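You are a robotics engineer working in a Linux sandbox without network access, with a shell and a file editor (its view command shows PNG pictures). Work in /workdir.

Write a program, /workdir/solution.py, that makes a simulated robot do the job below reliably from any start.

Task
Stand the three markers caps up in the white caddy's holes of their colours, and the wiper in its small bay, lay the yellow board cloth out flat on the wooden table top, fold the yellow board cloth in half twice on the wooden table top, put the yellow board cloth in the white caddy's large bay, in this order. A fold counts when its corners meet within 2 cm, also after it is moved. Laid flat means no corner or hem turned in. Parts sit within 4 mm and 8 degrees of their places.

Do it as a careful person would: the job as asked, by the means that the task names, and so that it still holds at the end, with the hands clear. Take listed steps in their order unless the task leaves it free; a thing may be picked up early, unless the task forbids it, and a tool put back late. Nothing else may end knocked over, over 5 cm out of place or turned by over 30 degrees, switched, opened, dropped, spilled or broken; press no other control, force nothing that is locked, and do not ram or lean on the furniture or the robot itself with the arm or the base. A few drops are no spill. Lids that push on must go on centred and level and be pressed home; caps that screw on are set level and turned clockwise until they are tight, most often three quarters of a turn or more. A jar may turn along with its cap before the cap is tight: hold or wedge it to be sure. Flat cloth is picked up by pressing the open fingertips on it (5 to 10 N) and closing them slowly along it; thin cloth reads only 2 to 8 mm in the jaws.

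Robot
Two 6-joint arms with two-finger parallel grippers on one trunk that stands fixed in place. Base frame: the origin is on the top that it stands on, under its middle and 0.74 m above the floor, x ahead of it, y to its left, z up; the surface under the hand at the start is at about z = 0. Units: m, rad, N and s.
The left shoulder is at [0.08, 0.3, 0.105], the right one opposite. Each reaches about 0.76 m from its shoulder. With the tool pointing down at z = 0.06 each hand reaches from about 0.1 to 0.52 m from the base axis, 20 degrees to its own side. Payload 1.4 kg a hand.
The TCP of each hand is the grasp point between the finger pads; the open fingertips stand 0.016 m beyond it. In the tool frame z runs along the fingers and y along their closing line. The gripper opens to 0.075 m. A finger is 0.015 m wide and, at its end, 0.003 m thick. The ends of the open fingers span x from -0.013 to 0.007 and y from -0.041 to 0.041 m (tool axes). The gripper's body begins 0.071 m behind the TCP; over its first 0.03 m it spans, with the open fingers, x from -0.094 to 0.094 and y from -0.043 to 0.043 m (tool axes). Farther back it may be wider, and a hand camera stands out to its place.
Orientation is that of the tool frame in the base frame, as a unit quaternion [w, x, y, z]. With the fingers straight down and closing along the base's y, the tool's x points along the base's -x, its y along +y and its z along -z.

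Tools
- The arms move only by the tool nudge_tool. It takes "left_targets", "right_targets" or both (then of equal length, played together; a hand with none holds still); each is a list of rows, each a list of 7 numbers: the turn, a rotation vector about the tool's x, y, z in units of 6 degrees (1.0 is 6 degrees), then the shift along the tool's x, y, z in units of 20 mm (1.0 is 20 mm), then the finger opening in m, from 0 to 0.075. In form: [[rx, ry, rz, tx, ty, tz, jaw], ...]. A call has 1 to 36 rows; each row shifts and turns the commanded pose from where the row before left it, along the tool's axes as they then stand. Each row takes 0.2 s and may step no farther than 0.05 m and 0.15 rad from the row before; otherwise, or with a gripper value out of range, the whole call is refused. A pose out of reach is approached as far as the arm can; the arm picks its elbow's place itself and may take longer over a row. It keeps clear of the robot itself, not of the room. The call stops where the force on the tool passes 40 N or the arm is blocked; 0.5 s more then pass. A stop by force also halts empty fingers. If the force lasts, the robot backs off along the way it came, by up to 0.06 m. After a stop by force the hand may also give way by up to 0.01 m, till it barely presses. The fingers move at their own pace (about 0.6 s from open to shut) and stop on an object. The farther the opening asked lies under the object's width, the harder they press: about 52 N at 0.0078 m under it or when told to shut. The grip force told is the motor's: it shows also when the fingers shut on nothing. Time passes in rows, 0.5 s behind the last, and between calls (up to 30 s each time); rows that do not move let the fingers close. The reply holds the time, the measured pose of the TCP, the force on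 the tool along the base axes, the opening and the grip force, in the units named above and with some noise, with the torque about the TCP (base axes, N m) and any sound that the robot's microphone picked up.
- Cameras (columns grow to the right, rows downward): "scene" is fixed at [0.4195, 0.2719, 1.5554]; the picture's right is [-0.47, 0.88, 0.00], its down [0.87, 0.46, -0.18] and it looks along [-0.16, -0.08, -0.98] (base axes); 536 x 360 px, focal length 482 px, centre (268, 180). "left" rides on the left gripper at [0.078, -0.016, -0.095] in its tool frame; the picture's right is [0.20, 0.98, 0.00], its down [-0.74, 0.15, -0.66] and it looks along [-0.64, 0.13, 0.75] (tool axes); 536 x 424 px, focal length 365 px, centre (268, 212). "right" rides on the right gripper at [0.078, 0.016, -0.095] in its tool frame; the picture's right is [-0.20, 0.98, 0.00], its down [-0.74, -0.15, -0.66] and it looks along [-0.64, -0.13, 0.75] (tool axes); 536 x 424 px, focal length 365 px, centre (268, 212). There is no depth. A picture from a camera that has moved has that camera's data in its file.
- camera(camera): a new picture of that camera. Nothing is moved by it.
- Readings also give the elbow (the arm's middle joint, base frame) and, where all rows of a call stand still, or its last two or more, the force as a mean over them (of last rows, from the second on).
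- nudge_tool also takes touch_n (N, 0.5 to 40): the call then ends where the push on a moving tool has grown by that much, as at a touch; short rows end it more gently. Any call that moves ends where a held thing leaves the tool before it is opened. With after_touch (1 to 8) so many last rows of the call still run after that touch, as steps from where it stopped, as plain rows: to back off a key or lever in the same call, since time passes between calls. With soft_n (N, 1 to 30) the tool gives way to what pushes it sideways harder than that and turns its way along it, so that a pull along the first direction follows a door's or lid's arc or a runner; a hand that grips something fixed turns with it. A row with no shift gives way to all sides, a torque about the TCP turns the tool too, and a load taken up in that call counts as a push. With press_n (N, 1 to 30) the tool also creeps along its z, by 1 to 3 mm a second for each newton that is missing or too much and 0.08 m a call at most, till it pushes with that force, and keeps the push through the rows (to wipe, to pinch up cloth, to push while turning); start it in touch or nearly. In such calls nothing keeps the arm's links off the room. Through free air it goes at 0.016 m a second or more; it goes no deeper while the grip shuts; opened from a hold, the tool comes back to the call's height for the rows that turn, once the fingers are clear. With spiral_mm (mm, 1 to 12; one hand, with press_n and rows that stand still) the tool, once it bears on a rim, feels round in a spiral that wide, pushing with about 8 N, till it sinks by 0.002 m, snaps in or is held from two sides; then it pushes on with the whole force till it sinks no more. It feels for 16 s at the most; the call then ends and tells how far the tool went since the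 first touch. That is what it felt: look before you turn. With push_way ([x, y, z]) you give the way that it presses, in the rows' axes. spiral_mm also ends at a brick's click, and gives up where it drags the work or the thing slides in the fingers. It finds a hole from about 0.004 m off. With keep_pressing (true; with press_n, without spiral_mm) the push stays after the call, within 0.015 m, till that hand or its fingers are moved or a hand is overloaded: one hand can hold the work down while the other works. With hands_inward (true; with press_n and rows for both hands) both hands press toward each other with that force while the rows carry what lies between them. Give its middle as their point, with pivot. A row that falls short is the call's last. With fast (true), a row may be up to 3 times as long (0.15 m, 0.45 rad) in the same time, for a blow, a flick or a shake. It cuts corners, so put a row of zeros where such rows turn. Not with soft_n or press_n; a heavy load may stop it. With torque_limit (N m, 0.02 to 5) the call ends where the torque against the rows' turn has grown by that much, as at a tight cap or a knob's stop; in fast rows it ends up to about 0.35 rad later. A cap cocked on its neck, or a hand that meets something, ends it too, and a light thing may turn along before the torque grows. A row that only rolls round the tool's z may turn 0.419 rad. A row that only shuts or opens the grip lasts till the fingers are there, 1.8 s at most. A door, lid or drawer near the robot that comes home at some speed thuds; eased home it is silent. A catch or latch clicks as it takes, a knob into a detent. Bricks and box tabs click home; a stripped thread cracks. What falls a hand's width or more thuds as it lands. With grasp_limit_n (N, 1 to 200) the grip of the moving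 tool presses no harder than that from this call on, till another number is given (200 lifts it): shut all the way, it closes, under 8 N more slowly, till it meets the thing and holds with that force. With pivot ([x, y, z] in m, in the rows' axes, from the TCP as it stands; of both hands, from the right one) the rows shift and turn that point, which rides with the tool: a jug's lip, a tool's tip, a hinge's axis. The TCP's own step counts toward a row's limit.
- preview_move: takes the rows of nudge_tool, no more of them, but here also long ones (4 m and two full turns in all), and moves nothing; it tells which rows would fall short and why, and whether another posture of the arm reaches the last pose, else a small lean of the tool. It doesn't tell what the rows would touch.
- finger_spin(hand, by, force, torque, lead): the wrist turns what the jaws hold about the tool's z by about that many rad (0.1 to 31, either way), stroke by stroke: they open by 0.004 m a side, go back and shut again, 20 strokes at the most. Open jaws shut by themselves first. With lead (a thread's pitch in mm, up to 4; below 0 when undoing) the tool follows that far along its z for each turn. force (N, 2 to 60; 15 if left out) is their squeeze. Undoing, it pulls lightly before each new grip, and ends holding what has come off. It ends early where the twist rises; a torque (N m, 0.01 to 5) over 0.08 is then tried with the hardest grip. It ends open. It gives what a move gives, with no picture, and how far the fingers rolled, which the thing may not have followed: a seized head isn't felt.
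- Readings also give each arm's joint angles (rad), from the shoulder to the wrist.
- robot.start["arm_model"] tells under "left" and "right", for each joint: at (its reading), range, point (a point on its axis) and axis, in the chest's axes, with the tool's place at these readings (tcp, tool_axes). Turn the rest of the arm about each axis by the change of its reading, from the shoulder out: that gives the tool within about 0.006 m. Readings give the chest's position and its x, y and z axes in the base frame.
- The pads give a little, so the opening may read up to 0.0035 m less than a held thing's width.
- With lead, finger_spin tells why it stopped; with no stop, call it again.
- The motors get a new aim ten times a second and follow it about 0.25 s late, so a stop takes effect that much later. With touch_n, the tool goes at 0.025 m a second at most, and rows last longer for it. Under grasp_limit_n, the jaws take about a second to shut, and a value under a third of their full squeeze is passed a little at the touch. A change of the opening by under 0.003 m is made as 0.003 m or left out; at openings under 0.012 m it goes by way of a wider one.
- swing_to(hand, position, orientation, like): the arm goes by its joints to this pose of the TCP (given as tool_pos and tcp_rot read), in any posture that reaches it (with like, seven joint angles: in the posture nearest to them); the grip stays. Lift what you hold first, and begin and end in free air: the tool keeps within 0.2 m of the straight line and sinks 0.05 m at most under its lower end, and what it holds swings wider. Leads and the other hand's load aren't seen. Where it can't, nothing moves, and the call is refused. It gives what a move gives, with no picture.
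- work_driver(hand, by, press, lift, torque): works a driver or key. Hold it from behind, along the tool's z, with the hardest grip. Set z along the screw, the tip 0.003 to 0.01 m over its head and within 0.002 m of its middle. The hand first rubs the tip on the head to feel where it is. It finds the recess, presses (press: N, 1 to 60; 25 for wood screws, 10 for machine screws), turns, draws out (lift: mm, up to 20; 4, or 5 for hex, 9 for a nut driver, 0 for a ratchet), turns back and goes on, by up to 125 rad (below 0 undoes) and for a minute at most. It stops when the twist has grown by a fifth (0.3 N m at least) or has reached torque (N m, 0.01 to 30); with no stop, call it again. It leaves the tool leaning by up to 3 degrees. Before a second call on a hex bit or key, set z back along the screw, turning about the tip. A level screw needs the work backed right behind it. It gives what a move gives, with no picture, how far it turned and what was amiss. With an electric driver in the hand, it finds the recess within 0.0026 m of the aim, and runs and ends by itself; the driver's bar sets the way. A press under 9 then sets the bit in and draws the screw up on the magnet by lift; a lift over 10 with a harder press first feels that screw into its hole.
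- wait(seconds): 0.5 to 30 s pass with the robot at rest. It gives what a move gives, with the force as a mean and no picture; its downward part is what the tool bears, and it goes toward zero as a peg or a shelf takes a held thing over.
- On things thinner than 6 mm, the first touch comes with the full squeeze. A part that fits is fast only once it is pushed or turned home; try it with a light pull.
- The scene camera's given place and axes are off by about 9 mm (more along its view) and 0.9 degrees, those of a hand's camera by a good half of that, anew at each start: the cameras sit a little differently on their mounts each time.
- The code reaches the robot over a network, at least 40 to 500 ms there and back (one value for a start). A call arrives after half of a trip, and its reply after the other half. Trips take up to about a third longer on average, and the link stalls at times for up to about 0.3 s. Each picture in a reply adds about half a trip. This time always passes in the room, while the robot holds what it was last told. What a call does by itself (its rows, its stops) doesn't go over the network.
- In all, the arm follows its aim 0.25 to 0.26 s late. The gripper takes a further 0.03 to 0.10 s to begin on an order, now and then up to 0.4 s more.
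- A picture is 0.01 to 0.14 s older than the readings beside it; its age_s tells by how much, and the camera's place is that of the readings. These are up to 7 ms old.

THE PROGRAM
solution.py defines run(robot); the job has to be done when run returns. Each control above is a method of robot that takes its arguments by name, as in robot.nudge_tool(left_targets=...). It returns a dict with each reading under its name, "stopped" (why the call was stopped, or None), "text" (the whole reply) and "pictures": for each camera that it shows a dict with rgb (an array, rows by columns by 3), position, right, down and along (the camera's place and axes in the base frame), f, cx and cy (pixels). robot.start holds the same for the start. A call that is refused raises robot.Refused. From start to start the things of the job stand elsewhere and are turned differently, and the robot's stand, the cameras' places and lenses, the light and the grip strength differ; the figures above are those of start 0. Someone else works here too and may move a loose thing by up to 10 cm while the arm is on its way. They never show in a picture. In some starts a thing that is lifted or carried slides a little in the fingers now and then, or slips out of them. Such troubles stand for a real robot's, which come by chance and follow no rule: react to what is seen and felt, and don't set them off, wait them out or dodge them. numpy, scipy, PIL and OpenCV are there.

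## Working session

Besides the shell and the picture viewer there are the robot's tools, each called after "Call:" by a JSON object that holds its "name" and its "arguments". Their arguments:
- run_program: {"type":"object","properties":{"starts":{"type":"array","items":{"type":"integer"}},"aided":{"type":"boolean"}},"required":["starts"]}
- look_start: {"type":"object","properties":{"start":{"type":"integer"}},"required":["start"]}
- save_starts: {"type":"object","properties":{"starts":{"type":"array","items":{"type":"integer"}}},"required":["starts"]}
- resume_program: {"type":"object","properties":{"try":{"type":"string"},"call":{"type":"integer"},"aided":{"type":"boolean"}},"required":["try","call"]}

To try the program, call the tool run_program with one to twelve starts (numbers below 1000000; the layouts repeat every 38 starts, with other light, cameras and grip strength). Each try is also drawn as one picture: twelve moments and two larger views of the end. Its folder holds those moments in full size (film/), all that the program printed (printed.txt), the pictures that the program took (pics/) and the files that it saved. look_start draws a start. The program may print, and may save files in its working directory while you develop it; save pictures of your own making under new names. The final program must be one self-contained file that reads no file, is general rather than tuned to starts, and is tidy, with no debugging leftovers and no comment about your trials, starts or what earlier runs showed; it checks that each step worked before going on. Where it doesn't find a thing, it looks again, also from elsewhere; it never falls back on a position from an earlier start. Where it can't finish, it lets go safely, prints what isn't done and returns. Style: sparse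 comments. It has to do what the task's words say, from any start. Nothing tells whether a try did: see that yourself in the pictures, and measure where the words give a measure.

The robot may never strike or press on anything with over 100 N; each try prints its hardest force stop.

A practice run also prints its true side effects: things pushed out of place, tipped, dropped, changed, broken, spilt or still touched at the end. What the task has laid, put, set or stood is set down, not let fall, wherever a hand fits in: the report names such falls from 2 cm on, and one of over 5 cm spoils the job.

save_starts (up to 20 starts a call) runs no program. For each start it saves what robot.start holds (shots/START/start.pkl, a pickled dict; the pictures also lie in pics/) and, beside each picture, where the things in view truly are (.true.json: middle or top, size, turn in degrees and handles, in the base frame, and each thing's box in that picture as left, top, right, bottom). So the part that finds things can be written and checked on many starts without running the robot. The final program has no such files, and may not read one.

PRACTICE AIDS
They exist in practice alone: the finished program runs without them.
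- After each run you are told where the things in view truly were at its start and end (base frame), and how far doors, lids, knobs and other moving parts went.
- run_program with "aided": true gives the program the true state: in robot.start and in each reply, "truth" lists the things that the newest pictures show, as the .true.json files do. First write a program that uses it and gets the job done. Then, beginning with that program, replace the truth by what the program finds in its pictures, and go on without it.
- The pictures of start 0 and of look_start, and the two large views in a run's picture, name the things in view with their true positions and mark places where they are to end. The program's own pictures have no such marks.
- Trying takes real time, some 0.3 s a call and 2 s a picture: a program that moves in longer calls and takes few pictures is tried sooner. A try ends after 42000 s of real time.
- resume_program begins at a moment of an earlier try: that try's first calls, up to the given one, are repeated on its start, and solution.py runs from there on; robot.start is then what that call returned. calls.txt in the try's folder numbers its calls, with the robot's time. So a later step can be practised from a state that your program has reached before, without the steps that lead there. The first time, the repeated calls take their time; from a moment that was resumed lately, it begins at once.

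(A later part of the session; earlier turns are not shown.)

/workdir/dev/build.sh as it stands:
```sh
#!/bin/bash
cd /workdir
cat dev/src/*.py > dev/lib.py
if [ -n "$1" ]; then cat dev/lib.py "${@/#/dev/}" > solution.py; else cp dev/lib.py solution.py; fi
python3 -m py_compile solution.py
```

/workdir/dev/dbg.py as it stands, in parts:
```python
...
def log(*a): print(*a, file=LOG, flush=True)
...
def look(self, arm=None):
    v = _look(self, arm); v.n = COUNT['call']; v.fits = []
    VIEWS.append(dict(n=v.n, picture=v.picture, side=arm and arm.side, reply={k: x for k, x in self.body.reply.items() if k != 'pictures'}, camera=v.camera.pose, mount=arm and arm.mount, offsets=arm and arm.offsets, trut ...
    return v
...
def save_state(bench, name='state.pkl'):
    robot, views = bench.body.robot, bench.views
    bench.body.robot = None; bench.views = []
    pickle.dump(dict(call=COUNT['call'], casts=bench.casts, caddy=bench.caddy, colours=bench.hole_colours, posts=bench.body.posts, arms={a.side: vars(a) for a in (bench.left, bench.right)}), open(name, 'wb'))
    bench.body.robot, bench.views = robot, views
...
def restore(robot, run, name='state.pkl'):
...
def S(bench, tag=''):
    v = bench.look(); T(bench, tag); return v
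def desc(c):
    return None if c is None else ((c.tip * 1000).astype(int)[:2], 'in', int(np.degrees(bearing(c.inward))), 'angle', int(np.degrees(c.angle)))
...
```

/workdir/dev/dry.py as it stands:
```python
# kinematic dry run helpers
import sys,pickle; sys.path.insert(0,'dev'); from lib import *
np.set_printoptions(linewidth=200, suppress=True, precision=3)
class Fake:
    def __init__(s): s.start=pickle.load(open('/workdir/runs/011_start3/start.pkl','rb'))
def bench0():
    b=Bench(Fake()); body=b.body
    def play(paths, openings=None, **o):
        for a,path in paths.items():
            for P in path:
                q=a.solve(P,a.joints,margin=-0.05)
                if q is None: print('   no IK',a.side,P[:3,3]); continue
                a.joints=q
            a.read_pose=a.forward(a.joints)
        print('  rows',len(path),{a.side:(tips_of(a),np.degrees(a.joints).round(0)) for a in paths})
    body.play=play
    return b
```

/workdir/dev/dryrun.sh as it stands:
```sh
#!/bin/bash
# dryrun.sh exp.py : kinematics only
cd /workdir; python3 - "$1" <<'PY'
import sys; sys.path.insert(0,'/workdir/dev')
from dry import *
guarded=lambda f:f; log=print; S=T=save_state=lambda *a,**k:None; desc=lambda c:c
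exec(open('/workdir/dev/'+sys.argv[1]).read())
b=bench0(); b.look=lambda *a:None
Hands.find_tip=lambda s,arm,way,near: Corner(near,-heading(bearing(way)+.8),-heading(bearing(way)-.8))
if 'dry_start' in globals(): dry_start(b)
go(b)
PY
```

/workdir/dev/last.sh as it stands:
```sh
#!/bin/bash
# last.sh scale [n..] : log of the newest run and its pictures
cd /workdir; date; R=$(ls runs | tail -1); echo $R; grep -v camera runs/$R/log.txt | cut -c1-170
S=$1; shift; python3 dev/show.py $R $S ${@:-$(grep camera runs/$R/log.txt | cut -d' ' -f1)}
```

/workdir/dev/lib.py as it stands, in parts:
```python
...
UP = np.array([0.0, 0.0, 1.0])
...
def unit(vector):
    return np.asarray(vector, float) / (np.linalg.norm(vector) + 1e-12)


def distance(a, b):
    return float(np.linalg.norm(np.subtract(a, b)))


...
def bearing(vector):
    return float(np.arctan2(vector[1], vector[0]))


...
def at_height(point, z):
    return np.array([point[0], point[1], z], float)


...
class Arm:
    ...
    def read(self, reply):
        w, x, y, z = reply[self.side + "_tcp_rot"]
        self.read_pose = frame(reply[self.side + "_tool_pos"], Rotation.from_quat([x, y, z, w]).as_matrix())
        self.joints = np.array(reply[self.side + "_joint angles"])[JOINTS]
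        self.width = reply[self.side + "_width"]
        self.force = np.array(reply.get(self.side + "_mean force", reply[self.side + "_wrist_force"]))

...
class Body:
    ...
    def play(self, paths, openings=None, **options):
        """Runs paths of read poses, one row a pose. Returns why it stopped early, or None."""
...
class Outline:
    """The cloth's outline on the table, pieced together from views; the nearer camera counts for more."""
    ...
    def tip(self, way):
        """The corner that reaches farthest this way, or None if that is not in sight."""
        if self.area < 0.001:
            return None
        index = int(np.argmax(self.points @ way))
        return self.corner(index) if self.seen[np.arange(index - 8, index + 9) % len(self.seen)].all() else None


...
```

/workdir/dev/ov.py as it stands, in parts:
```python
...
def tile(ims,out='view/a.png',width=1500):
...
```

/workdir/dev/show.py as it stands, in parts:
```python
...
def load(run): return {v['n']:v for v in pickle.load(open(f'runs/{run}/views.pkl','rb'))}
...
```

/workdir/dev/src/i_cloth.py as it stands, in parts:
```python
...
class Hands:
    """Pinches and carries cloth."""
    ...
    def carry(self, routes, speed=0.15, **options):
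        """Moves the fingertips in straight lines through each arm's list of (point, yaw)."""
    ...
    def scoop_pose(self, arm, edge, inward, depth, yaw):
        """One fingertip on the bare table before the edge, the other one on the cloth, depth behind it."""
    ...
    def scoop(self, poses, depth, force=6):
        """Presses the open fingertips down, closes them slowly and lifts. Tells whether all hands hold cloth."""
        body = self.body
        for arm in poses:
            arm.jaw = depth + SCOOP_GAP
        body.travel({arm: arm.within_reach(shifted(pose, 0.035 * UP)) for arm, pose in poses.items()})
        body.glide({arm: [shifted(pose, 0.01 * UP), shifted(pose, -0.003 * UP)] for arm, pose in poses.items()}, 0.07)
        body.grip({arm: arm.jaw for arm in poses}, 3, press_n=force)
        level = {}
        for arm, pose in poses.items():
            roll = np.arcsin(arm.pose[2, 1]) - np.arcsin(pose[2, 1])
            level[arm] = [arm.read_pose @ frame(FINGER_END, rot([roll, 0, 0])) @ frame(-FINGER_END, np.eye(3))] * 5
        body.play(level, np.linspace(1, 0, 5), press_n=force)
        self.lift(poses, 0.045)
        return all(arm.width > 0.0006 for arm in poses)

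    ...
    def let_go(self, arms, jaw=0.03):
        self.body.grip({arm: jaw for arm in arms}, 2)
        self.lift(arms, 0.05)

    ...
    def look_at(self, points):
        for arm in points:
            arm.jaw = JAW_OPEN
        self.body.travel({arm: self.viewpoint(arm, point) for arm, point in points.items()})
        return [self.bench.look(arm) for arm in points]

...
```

View /workdir/view/a.png

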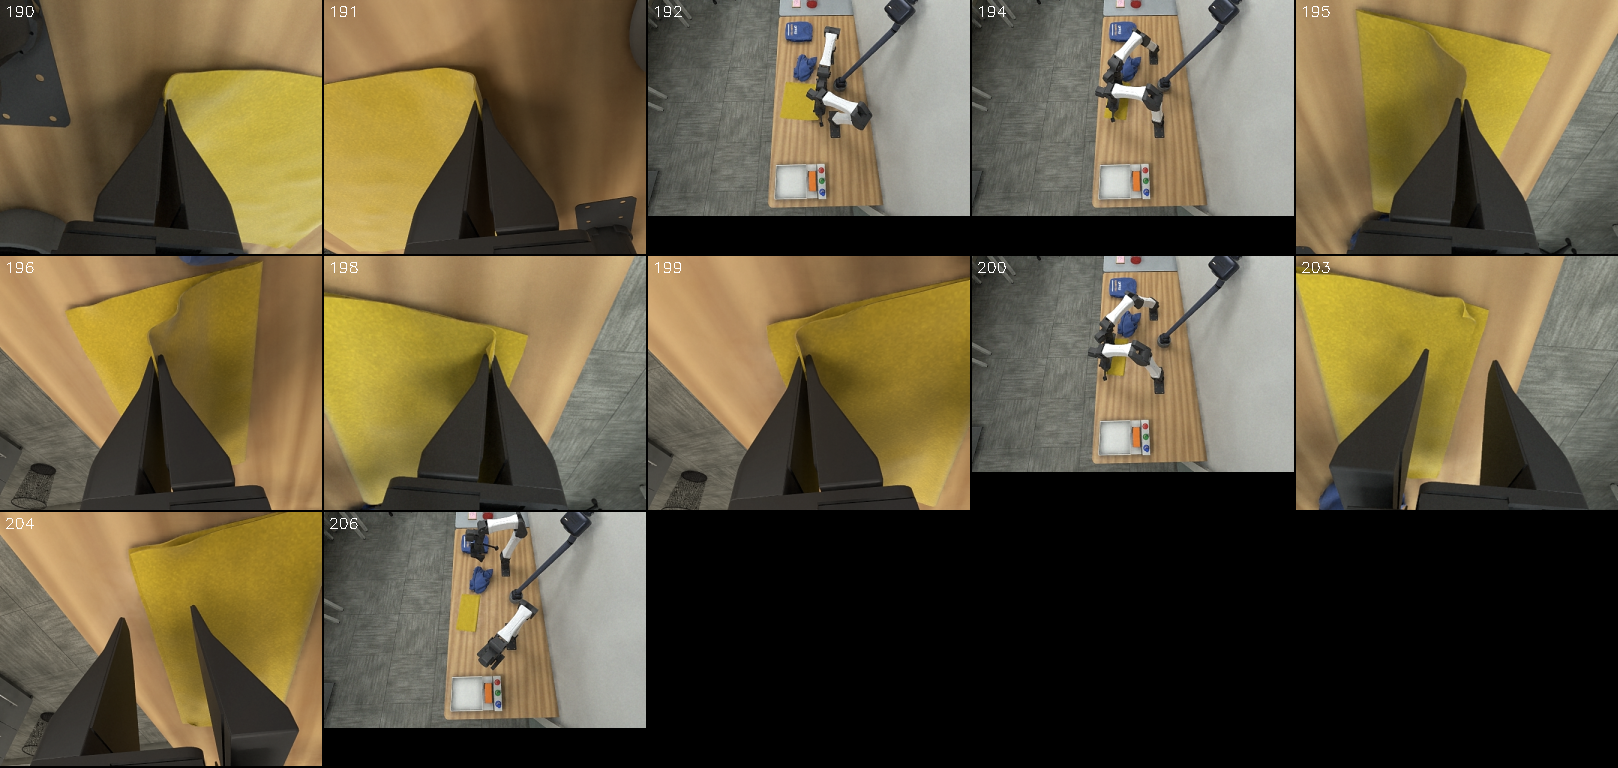

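```bash
cd /workdir && python3 - <<'EOF'
import sys; sys.path.insert(0,'dev')
from show import *
V=load('025_start3')
def crop(n,x,y,s=4,r=55): 
    im=V[n]['picture']['rgb'][max(0,y-r):y+r,x-r:x+r]; return cv2.resize(np.clip(im*1.3,0,255).astype(np.uint8),None,fx=s,fy=s,interpolation=cv2.INTER_CUBIC)
tile([crop(190,280,150,3.5),crop(198,285,150,3.5),crop(203,275,90,3.5),crop(204,240,65,3.5)],width=1620)
EOF
grep "^185" runs/025_start3/log.txt | cut -c100-500
```

```text
t hand out of reach, approached as far as the arm can: row 21 (row 21: the arm would meet the robot's body; short by 0.02 m and 0.0 rad)
```

View /workdir/view/a.png

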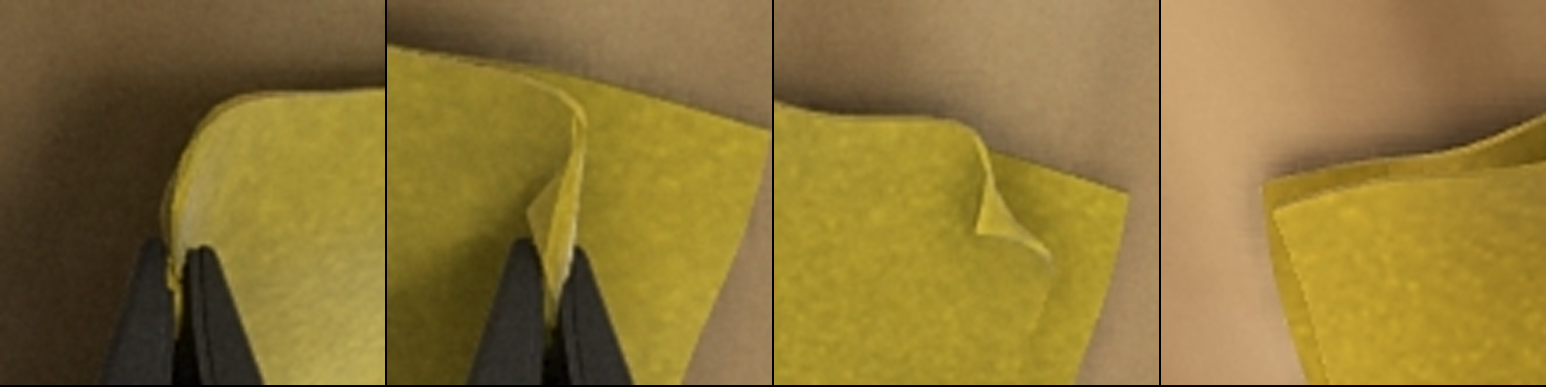

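```bash
cd /workdir
python3 - <<'EOF'
p='/workdir/dev/src/i_cloth.py'; s=open(p).read()
s=s.replace("""np.eye(3))] * 5
        body.play(level, np.linspace(1, 0, 5), press_n=force)""","""np.eye(3))] * 6
        body.play(level, [1, 0.75, 0.5, 0.25, 0, 0], press_n=force)""")
open(p,'w').write(s)
EOF
cat > dev/exp_c8.py <<'EOF'
P = lambda *a: np.array(a, float)
def go(bench):
    body = bench.body; L, R = bench.left, bench.right; H = Hands(bench)
    fake = 'Fake' in globals()
    K0, K1 = P(0.415, -0.045, 0), P(0.449, 0.239, 0)
    way = unit(K1 - K0); side = np.cross(UP, way); yaw = bearing(way) - np.pi / 2; D = 0.024; IN = 0.058
    if not fake:
        c = Outline(H.look_at({L: K0 + 0.03 * side})).tip(unit(-way - 0.6 * side)); log(desc(c)); K0 = c.tip
    ok = H.scoop({L: H.scoop_pose(L, K0 + IN * side, way, D, yaw)}, D); bench.look(L); S(bench, 'scooped')
    if not ok and not fake: return
    at = lambda s, z: (at_height(K0 + (K1 - K0) * s + IN * side, z), yaw)
    H.carry({L: [at(0.25, 0.08), at(0.5, 0.105), at(0.72, 0.08)]}, 0.15); S(bench, 'mid')
    if not fake:
        c = Outline([bench.look(L)]).tip(unit(way - side * 0.4)); log('target', desc(c))
        if c is not None and distance(c.tip, K1) < 0.04: K1 = c.tip
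    H.carry({L: [(at_height(K1 + IN * side - way * b, z), yaw) for b, z in ((0.025, 0.04), (0.016, 0.014))]}, 0.1)
    bench.look(L); S(bench, 'landed')
    H.let_go([L], 0.045); bench.look(L); S(bench, 'fold2')
    H.look_at({L: K1 + 0.04 * (side - way)})
    save_state(bench)
@guarded
def run(robot):
    go(restore(robot, '025_start3'))
EOF
dev/build.sh dbg.py exp_c8.py; echo; dev/dryrun.sh exp_c8.py | cut -c1-200 | tail -6
```

```text
  rows 3 {'left': (array([ 0.358, -0.03 ,  0.042]), array([44., 53., 42., 84., 90., 37.]))}
  rows 9 {'left': (array([0.382, 0.166, 0.08 ]), array([21., 27., 77., 76., 90., 14.]))}
  rows 6 {'left': (array([0.39 , 0.23 , 0.014]), array([11., 27., 92., 60., 90.,  5.]))}
  rows 2 {'left': (array([0.39 , 0.23 , 0.014]), array([11., 27., 92., 60., 90.,  5.]))}
  rows 3 {'left': (array([0.39 , 0.23 , 0.064]), array([11., 25., 84., 71., 90.,  5.]))}
  rows 4 {'left': (array([0.378, 0.205, 0.109]), array([16., 24., 76., 81., 90.,  1.]))}
```

Call:
{"name": "resume_program", "arguments": {"try": "025_start3", "call": 206, "aided": true}}

```text
start 3: the program ran to its end; ended at 482 s after 22 calls; force stops 0; side effects: none; picture: runs/026_start3/film.png
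truly, at the start (base frame, m): red board marker middle [0.311, 0.286, 0.01], turned 88.0 degrees; green board marker middle [0.401, 0.379, 0.01], turned 79.0 degrees; blue board marker middle [0.386, 0.459, 0.01], turned 90.0 degrees; orange board wiper middle [0.406, 0.526, 0.015], turned -180.0 degrees; yellow board cloth middle [0.189, 0.436, 0.018], its own corners [[0.189, 0.353, 0.001], [0.083, 0.466, 0.002], [0.147, 0.486, 0.019], [0.291, 0.414, 0.001]], 29% lying open; wooden table top top [0.151, 0.035, 0.0], turned 90.0 degrees; white caddy's large bay top [0.36, 0.665, 0.005], turned 90.0 degrees; white caddy middle [0.303, 0.665, 0.025], turned 90.0 degrees; blue t-shirt middle [0.267, -0.162, 0.025], its own corners (two of the hem, then the upper outer ends) [[0.353, -0.161, 0.002], [0.269, -0.129, 0.014], [0.29, -0.261, 0.001], [0.283, -0.088, 0.001]], the middle of its top edge [0.201, -0.249, 0.003], 19% lying open; folded blue t-shirt middle [0.315, -0.532, 0.031], turned 91.0 degrees; folded blue t-shirt middle [0.307, -0.537, 0.01], turned 89.0 degrees
truly, at the end (base frame, m): red board marker middle [0.173, 0.606, 0.072], turned 4.0 degrees; green board marker middle [0.173, 0.664, 0.072], turned -3.0 degrees; blue board marker middle [0.172, 0.727, 0.072], turned 3.0 degrees; orange board wiper middle [0.228, 0.666, 0.02], turned -90.0 degrees; yellow board cloth middle [0.368, 0.175, 0.007], its own corners [[0.444, 0.232, 0.001], [0.44, 0.232, 0.007], [0.427, 0.267, 0.001], [0.43, 0.214, 0.009]], 28% lying open; white caddy's large bay top [0.36, 0.665, 0.005], turned 90.0 degrees; blue t-shirt middle [0.267, -0.162, 0.025], its own corners (two of the hem, then the upper outer ends) [[0.353, -0.161, 0.002], [0.269, -0.129, 0.014],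 [0.29, -0.261, 0.001], [0.283, -0.088, 0.001]], the middle of its top edge [0.201, -0.249, 0.003], 19% lying open; folded blue t-shirt middle [0.315, -0.532, 0.031], turned 91.0 degrees; folded blue t-shirt middle [0.307, -0.537, 0.01], turned 89.0 degrees
```

```bash
cd /workdir && dev/last.sh 0.75 $(grep "camera left" runs/$(ls runs | tail -1)/log.txt | cut -d' ' -f1)
```

```text
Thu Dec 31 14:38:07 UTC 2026
026_start3
1 t440.5 {'seconds': 0.5}  
208 t444.5 l15 [353.9  -8.2 127.5] w74.7 f0 roll0.0   
(array([411, -49]), 'in', 128, 'angle', 94)
210 t448.1 l9 [355.7 -36.7  54.8] w32.2 f-1 roll-1.0   
211 t449.9 l4 [357.8 -36.8  16.2] w32.3 f4 roll2.2   
212 t451.4 l3 [358.1 -36.1  15.6] w32.2 f5 roll2.2 {'press_n': 6}  
213 t463.5 l6 [357.4 -38.3  19.5] w6.5 f8 roll0.5 {'press_n': 6}  
214 t465.7 l3 [358.3 -36.9  37.2] w2.4 f-0 roll0.2   
  TRUTH scooped [[[444, 231, 1], [412, -51, 20], [404, -53, 30], [428, 212, 10]], 0.48, 0.037]
217 t469.9 l9 [382.6 163.   98.1] w2.4 f2 roll0.2   
  TRUTH mid [[[444, 231, 1], [434, 158, 86], [430, 158, 89], [428, 212, 10]], 0.28, 0.129]
target (array([442, 223]), 'in', -143, 'angle', 90)
220 t473.4 l6 [388.4 214.7  34.8] w2.4 f0 roll0.0   
  TRUTH landed [[[444, 232, 1], [440, 227, 21], [436, 231, 30], [430, 215, 10]], 0.25, 0.062]
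223 t476.4 l2 [387.3 215.1  32.5] w44.9 f0 roll-0.3   
224 t478.0 l3 [387.2 215.9  78.1] w44.9 f-1 roll-0.1   
  TRUTH fold2 [[[444, 232, 1], [440, 232, 7], [427, 267, 1], [430, 214, 9]], 0.28, 0.029]
227 t481.1 l4 [374.4 193.2 126.9] w74.9 f-2 roll0.0   
```

View /workdir/view/a.png

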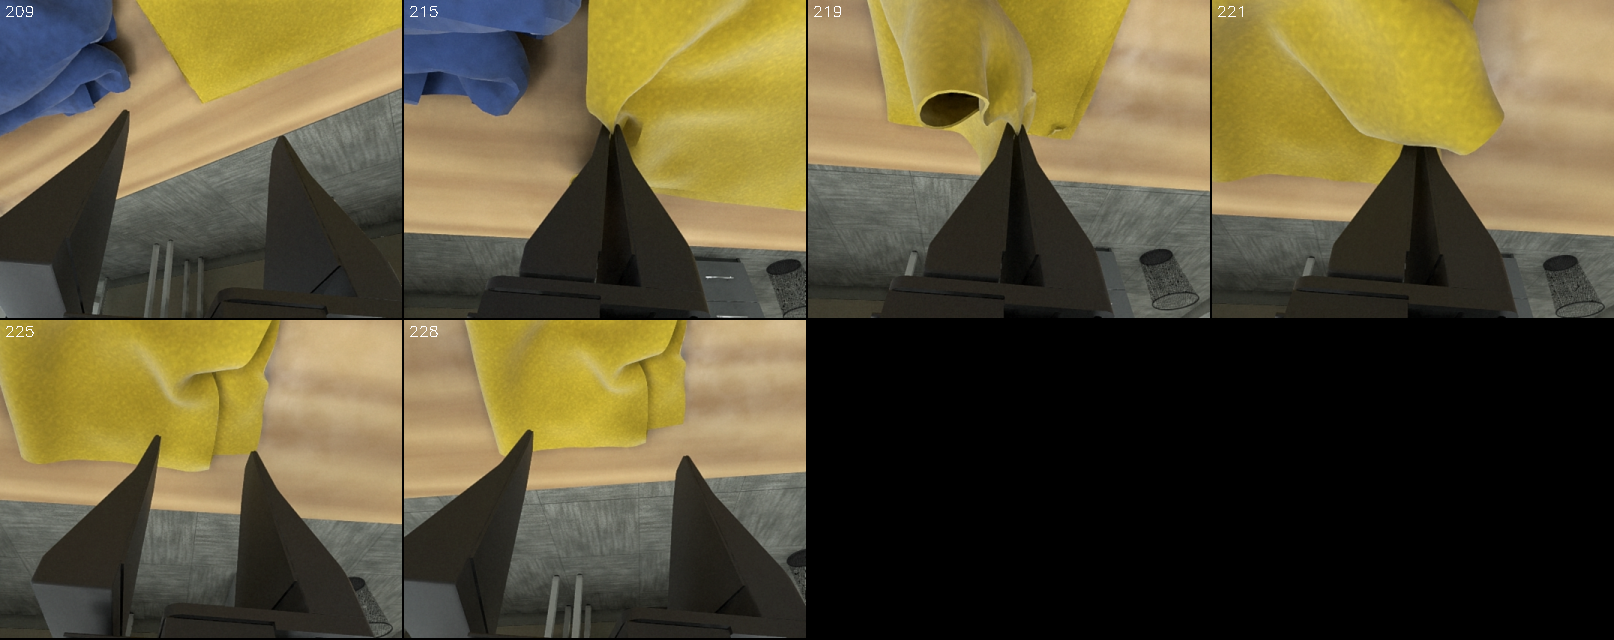

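```bash
cd /workdir; ls dev dev/src; wc -l dev/src/*.py; ls | head -50
```

```text
dev:
build.sh
cal3.pkl
caldata.pkl
dbg.py
dry.py
dryrun.sh
edge.py
exp_c1.py
exp_c2.py
exp_c3.py
exp_c4.py
exp_c5.py
exp_c6.py
exp_c7.py
exp_c8.py
exp_cal.py
exp_grasp.py
exp_p.py
exp_parts.py
exp_r.py
exp_w.py
geo1.py
geo2.py
geo3.py
kin.py
last.sh
lib.py
mont.py
ov.py
poses.pkl
poses2.pkl
sheet.py
show.py
src
t1.py
t10.py
t11.py
t12.py
t2.py
t3.py
t4.py
t5.py
t6.py
t7.py
t8.py
t9.py

dev/src:
a_base.py
b_motion.py
c_vision.py
d_things.py
e_calibration.py
f_bench.py
g_parts.py
h_outline.py
i_cloth.py
  201 dev/src/a_base.py
  121 dev/src/b_motion.py
  216 dev/src/c_vision.py
  218 dev/src/d_things.py
   64 dev/src/e_calibration.py
  103 dev/src/f_bench.py
  176 dev/src/g_parts.py
   56 dev/src/h_outline.py
  118 dev/src/i_cloth.py
 1273 total
__pycache__
dev
pics
runs
shots
solution.py
start0
view
```

```bash
cd /workdir; cat dev/src/a_base.py dev/src/b_motion.py
```

```text
"""Tidies markers, a wiper and a board cloth into a caddy with a two-armed robot."""
from itertools import chain, product

import cv2
import numpy as np
from scipy import ndimage
from scipy.optimize import least_squares
from scipy.spatial.transform import Rotation

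UP = np.array([0.0, 0.0, 1.0])
DOWN = np.diag([-1.0, 1.0, -1.0])
JOINTS = [0, 1, 3, 4, 5, 6]
JAW_OPEN = 0.075
TIP = 0.016
rad = np.radians


class Failed(Exception):
    """A step could not be done."""


def rot(vector):
    return cv2.Rodrigues(np.array(vector, float))[0]


def rotvec(matrix):
    return Rotation.from_matrix(matrix).as_rotvec()


def nearest_rotation(matrix):
    u, _, v = np.linalg.svd(matrix)
    return u @ v


def unit(vector):
    return np.asarray(vector, float) / (np.linalg.norm(vector) + 1e-12)


def distance(a, b):
    return float(np.linalg.norm(np.subtract(a, b)))


def wrap(angle, period=2 * np.pi):
    return (angle + period / 2) % period - period / 2


def bearing(vector):
    return float(np.arctan2(vector[1], vector[0]))


def heading(angle):
    return np.array([np.cos(angle), np.sin(angle), 0.0])


def at_height(point, z):
    return np.array([point[0], point[1], z], float)


def frame(position, axes):
    pose = np.eye(4)
    pose[:3, :3], pose[:3, 3] = axes, position
    return pose


def flat_frame(x, y, yaw, z=0.0):
    return frame([x, y, z], rot(yaw * UP))


def twist(vector):
    return frame(vector[3:6], rot(vector[:3]))


def inverse(pose):
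    return frame(-pose[:3, :3].T @ pose[:3, 3], pose[:3, :3].T)


def apply(pose, points):
    return np.asarray(points, float) @ pose[:3, :3].T + pose[:3, 3]


def shifted(pose, shift):
    return frame(pose[:3, 3] + shift, pose[:3, :3])


def blend(a, b, share):
    turn = rotvec(a[:3, :3].T @ b[:3, :3])
    return frame(a[:3, 3] + share * (b[:3, 3] - a[:3, 3]), a[:3, :3] @ rot(share * turn))


def pointing(position, yaw, lean=0.0):
    """Tool pose with the fingers down, leaning forward along yaw; the jaws close across yaw."""
    return frame(position, rot(yaw * UP) @ rot([0, -lean, 0]) @ DOWN)


class Camera:
    def __init__(self, pose, picture):
        self.pose, self.f = pose, picture["f"]
        self.centre = np.array([picture["cx"], picture["cy"]]) - 0.5
        self.position = pose[:3, 3]

    def project(self, points):
        local = (np.asarray(points, float) - self.position) @ self.pose[:3, :3]
        return local[..., :2] / np.maximum(local[..., 2:], 1e-3) * self.f + self.centre

    def on_plane(self, pixels, z):
        flat = (np.asarray(pixels, float) - self.centre) / self.f
        rays = np.concatenate([flat, np.ones_like(flat[..., :1])], -1) @ self.pose[:3, :3].T
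        return self.position + rays * (z - self.position[2]) / np.minimum(rays[..., 2:], -1e-3)


def given_pose(picture):
    axes = np.array([picture["right"], picture["down"], picture["along"]]).T
    return frame(picture["position"], nearest_rotation(axes))


class Arm:
    """Kinematics of one arm. Its joint offsets and camera mount are calibrated while it works."""

    def __init__(self, side, start):
        model, chest = start["arm_model"][side], np.array(start["chest position"])
        self.side = side
        self.at = np.array(model["at"])[JOINTS]
        self.limits = np.array(model["range"])[JOINTS]
        self.points = np.array(model["point"])[JOINTS] + chest
        self.axes = np.array([unit(a) for a in np.array(model["axis"])[JOINTS]])
        self.home = frame(model["tcp"] + chest, nearest_rotation(np.array(model["tool_axes"]).T))
        self.base = at_height(self.points[0], 0.0)
        self.offsets = np.zeros(6)
        self.jaw = start[side + "_width"]
        self.load = np.zeros((0, 3))
        self.read(start)
        self.given_mount = inverse(self.read_pose) @ given_pose(start["pictures"][side])
        self.mount = self.given_mount

    def read(self, reply):
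        w, x, y, z = reply[self.side + "_tcp_rot"]
        self.read_pose = frame(reply[self.side + "_tool_pos"], Rotation.from_quat([x, y, z, w]).as_matrix())
        self.joints = np.array(reply[self.side + "_joint angles"])[JOINTS]
        self.width = reply[self.side + "_width"]
        self.force = np.array(reply.get(self.side + "_mean force", reply[self.side + "_wrist_force"]))

    def links(self, joints):
        pose, points, axes = np.eye(4), [], []
        for point, axis, angle in zip(self.points, self.axes, joints - self.at):
            points.append(apply(pose, point))
            axes.append(pose[:3, :3] @ axis)
            turn = rot(axis * angle)
            pose = pose @ frame(point - turn @ point, turn)
        return pose @ self.home, np.array(points), np.array(axes)

    def forward(self, joints):
        return self.links(joints)[0]

    def correction(self, joints, offsets=None):
        offsets = self.offsets if offsets is None else offsets
        return self.forward(joints + offsets) @ inverse(self.forward(joints))

    @property
    def pose(self):
        return self.correction(self.joints) @ self.read_pose

    @property
    def position(self):
        return self.pose[:3, 3]

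    def solve(self, goal, seed=None, margin=0.02):
        """Joint readings that put the true tool at the goal, or None."""
        if seed is None:
            toward = bearing(goal[:3, 3] - self.base) * self.axes[0, 2]
            seed = [toward, 0.5, 1.4, 1.2, 1.57, 0.0]
        joints = np.array(seed, float)
        for _ in range(40):
            pose, points, axes = self.links(joints + self.offsets)
            error = np.r_[goal[:3, 3] - pose[:3, 3], 0.3 * rotvec(goal[:3, :3] @ pose[:3, :3].T)]
            if np.linalg.norm(error) < 1e-4:
                return joints
            jacobian = np.c_[np.cross(axes, pose[:3, 3] - points), 0.3 * axes].T
            step = np.linalg.solve(jacobian.T @ jacobian + 2e-5 * np.eye(6), jacobian.T @ error)
            step *= min(1.0, 0.5 / np.abs(step).max())
            joints = np.clip(joints + step, self.limits[:, 0] + margin, self.limits[:, 1] - margin)
        return None

    def within_reach(self, goal, seed=None, margin=0.05):
        """The goal, leaning away from the arm's base (or back) by as little as it takes to reach it."""
        across = np.cross(unit(at_height(goal[:3, 3], 0.0) - self.base), UP)
        for lean in rad([0, 4, 8, 12, 16, 20, -8, 25, 30, -16, 36, 42, 50, 60, 70]):
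            pose = frame(goal[:3, 3], rot(across * lean) @ goal[:3, :3])
            if self.solve(pose, seed, margin) is not None:
                return pose
        raise Failed(f"the {self.side} hand cannot reach {np.round(goal[:3, 3], 2)}")

    def trace(self, poses, joints):
        """Joint readings along straight lines through the poses."""
        route, count = [], 4 if len(poses) < 5 else 1
        for a, b in zip(poses, poses[1:]):
            for k in range(count):
                joints = self.solve(blend(a, b, (k + 1) / count), joints, margin=-0.03)
                if joints is None:
                    raise Failed(f"the {self.side} hand cannot reach {np.round(b[:3, 3], 2)}")
                route.append(joints)
        return route


CLUTTER_TOP = 0.095
HAND_POINTS = np.array([(x, y * side, z) for side in (-1, 1) for x, y, z in (
    (0, 0.04, TIP), (-0.094, 0.043, -0.071), (0.1, 0.043, -0.071), (0.11, 0.03, -0.11), (-0.04, 0.04, -0.18))])


class Body:
    """Moves the arms through true poses and keeps their readings."""

    def __init__(self, robot):
        self.robot = robot
        self.left, self.right = Arm("left", robot.start), Arm("right", robot.start)
        self.reply = robot.start
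        self.posts = []

    def call(self, tool, **arguments):
        reply = getattr(self.robot, tool)(**arguments)
        if "clock" in reply:
            self.reply = reply
            self.left.read(reply)
            self.right.read(reply)
        return reply

    def play(self, paths, openings=None, **options):
        """Runs paths of read poses, one row a pose. Returns why it stopped early, or None."""
        rows = {}
        for arm, path in paths.items():
            steps = [inverse(a) @ b for a, b in zip([arm.read_pose] + path, path)]
            jaws = [arm.jaw] * len(path) if openings is None else arm.jaw * np.array(openings)
            arm.jaw = jaws[-1]
            rows[arm.side + "_targets"] = [[*map(float, rotvec(s[:3, :3]) / rad(6)), *map(float, s[:3, 3] / 0.02), float(jaw)]
                                           for s, jaw in zip(steps, jaws)]
        for first in range(0, len(next(iter(rows.values()))), 36):
            stopped = self.call("nudge_tool", **{k: v[first:first + 36] for k, v in rows.items()}, **options)["stopped"]
            if stopped:
                return stopped
        return None

    def follow(self, routes, speed, spin=0.66, **options):
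        """Runs equally long lists of joint readings together, in rows that start and end softly."""
        curves = {arm: [arm.read_pose] + [arm.forward(joints) for joints in route] for arm, route in routes.items()}
        cost = np.max([[max(distance(a[:3, 3], b[:3, 3]) / speed, np.linalg.norm(rotvec(a[:3, :3].T @ b[:3, :3])) / spin, 1e-6)
                        for a, b in zip(curve, curve[1:])] for curve in curves.values()], 0)
        times = np.r_[0, np.cumsum(cost)]
        count = int(np.ceil(times[-1] / 0.2))
        weights = np.ones(count + 1 if count > 1 else 1)
        weights[[0, -1]] = 0.5
        marks = np.interp(np.cumsum(weights) / weights.sum() * times[-1], times, np.arange(len(times)))
        indices = np.minimum(marks.astype(int), len(cost) - 1)
        return self.play({arm: [blend(curve[i], curve[i + 1], m - i) for i, m in zip(indices, marks)]
                          for arm, curve in curves.items()}, **options)

    def glide(self, routes, speed=0.15, **options):
        """Straight lines through the true poses of each arm's route."""
        return self.follow({arm: arm.trace([arm.pose] + route, arm.joints) for arm, route in routes.items()}, speed, **options)

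    def go(self, arm, *route, speed=0.15, **options):
        return self.glide({arm: list(route)}, speed, **options)

    def miss(self, arm, goal):
        """How far, seen from above, the load or else the TCP is from where the goal would have it."""
        points = arm.load if len(arm.load) else np.zeros((1, 3))
        return np.linalg.norm((apply(arm.pose, points) - apply(goal, points))[:, :2], axis=1).max()

    def settle(self, arm, goal, tolerance=0.001, tries=4):
        """Friction holds each joint back, but by the same amount whenever it comes from the same side."""
        route = arm.trace([arm.pose, goal, shifted(goal, -0.01 * UP)], arm.joints)
        joints, side = route[3], np.sign(route[-1] - route[3])
        if np.abs(joints - arm.joints).max() > 0.06:
            self.follow({arm: route[:3] + [joints - 0.02 * side]}, 0.1)
        for _ in range(tries):
            self.play({arm: [arm.forward(joints - back * side) for back in (0.018, 0.018, 0.011, 0.005, 0)]})
            if self.miss(arm, goal) < tolerance and abs(arm.position[2] - goal[2, 3]) < 0.003:
                break

    def grip(self, jaws, rows=1, **options):
        for arm, jaw in jaws.items():
            arm.jaw = jaw
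        return self.play({arm: [arm.read_pose] * rows for arm in jaws}, **options)

    def headroom(self, arm, joints):
        """How far the hand and its load are above whatever may stand on the table."""
        points = apply(arm.forward(joints + arm.offsets), np.r_[HAND_POINTS, arm.load])
        tops = np.full(len(points), CLUTTER_TOP)
        for post in self.posts:
            tops = np.maximum(tops, post[2] + np.minimum(0.02, 0.18 - 4 * np.linalg.norm(points[:, :2] - post[:2], axis=1)))
        return float((points[:, 2] - tops).min())

    def rise(self, arm, joints):
        """Joint readings on the way straight up from these ones until the hand is clear."""
        route, start = [joints], arm.forward(joints + arm.offsets)
        for height in np.arange(0.015, 0.2, 0.015):
            if self.headroom(arm, route[-1]) > 0:
                break
            pose = arm.within_reach(shifted(start, UP * height), route[-1], margin=0.0)
            route.append(arm.solve(pose, route[-1], margin=0.0))
        return route

    def passage(self, arm, goal):
        """Joint readings that lead up, over everything and down to the goal's joint readings."""
        up, down = self.rise(arm, arm.joints), self.rise(arm, goal)[::-1]
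        shares = np.linspace(0, 1, 17)[1:-1, None]
        for hump in np.arange(0, 0.8, 0.05):
            over = up[-1] + shares * (down[0] - up[-1]) - hump * np.sin(np.pi * shares) * np.eye(6)[1]
            if min(self.headroom(arm, joints) for joints in over) > -0.003:
                break
        return up[1:] + list(over) + down

    def travel(self, goals, speed=0.22):
        """Takes each arm to a pose or to joint readings, from free air to free air."""
        routes = {}
        for arm, goal in goals.items():
            joints = goal if np.ndim(goal) == 1 else arm.solve(goal)
            if joints is None:
                raise Failed(f"the {arm.side} hand cannot reach {np.round(goal[:3, 3], 2)}")
            routes[arm] = self.passage(arm, joints)
        longest = max(map(len, routes.values()))
        stopped = self.follow({arm: route + route[-1:] * (longest - len(route)) for arm, route in routes.items()}, speed)
        if stopped:
            raise Failed(f"an arm was stopped on its way: {stopped}")
```

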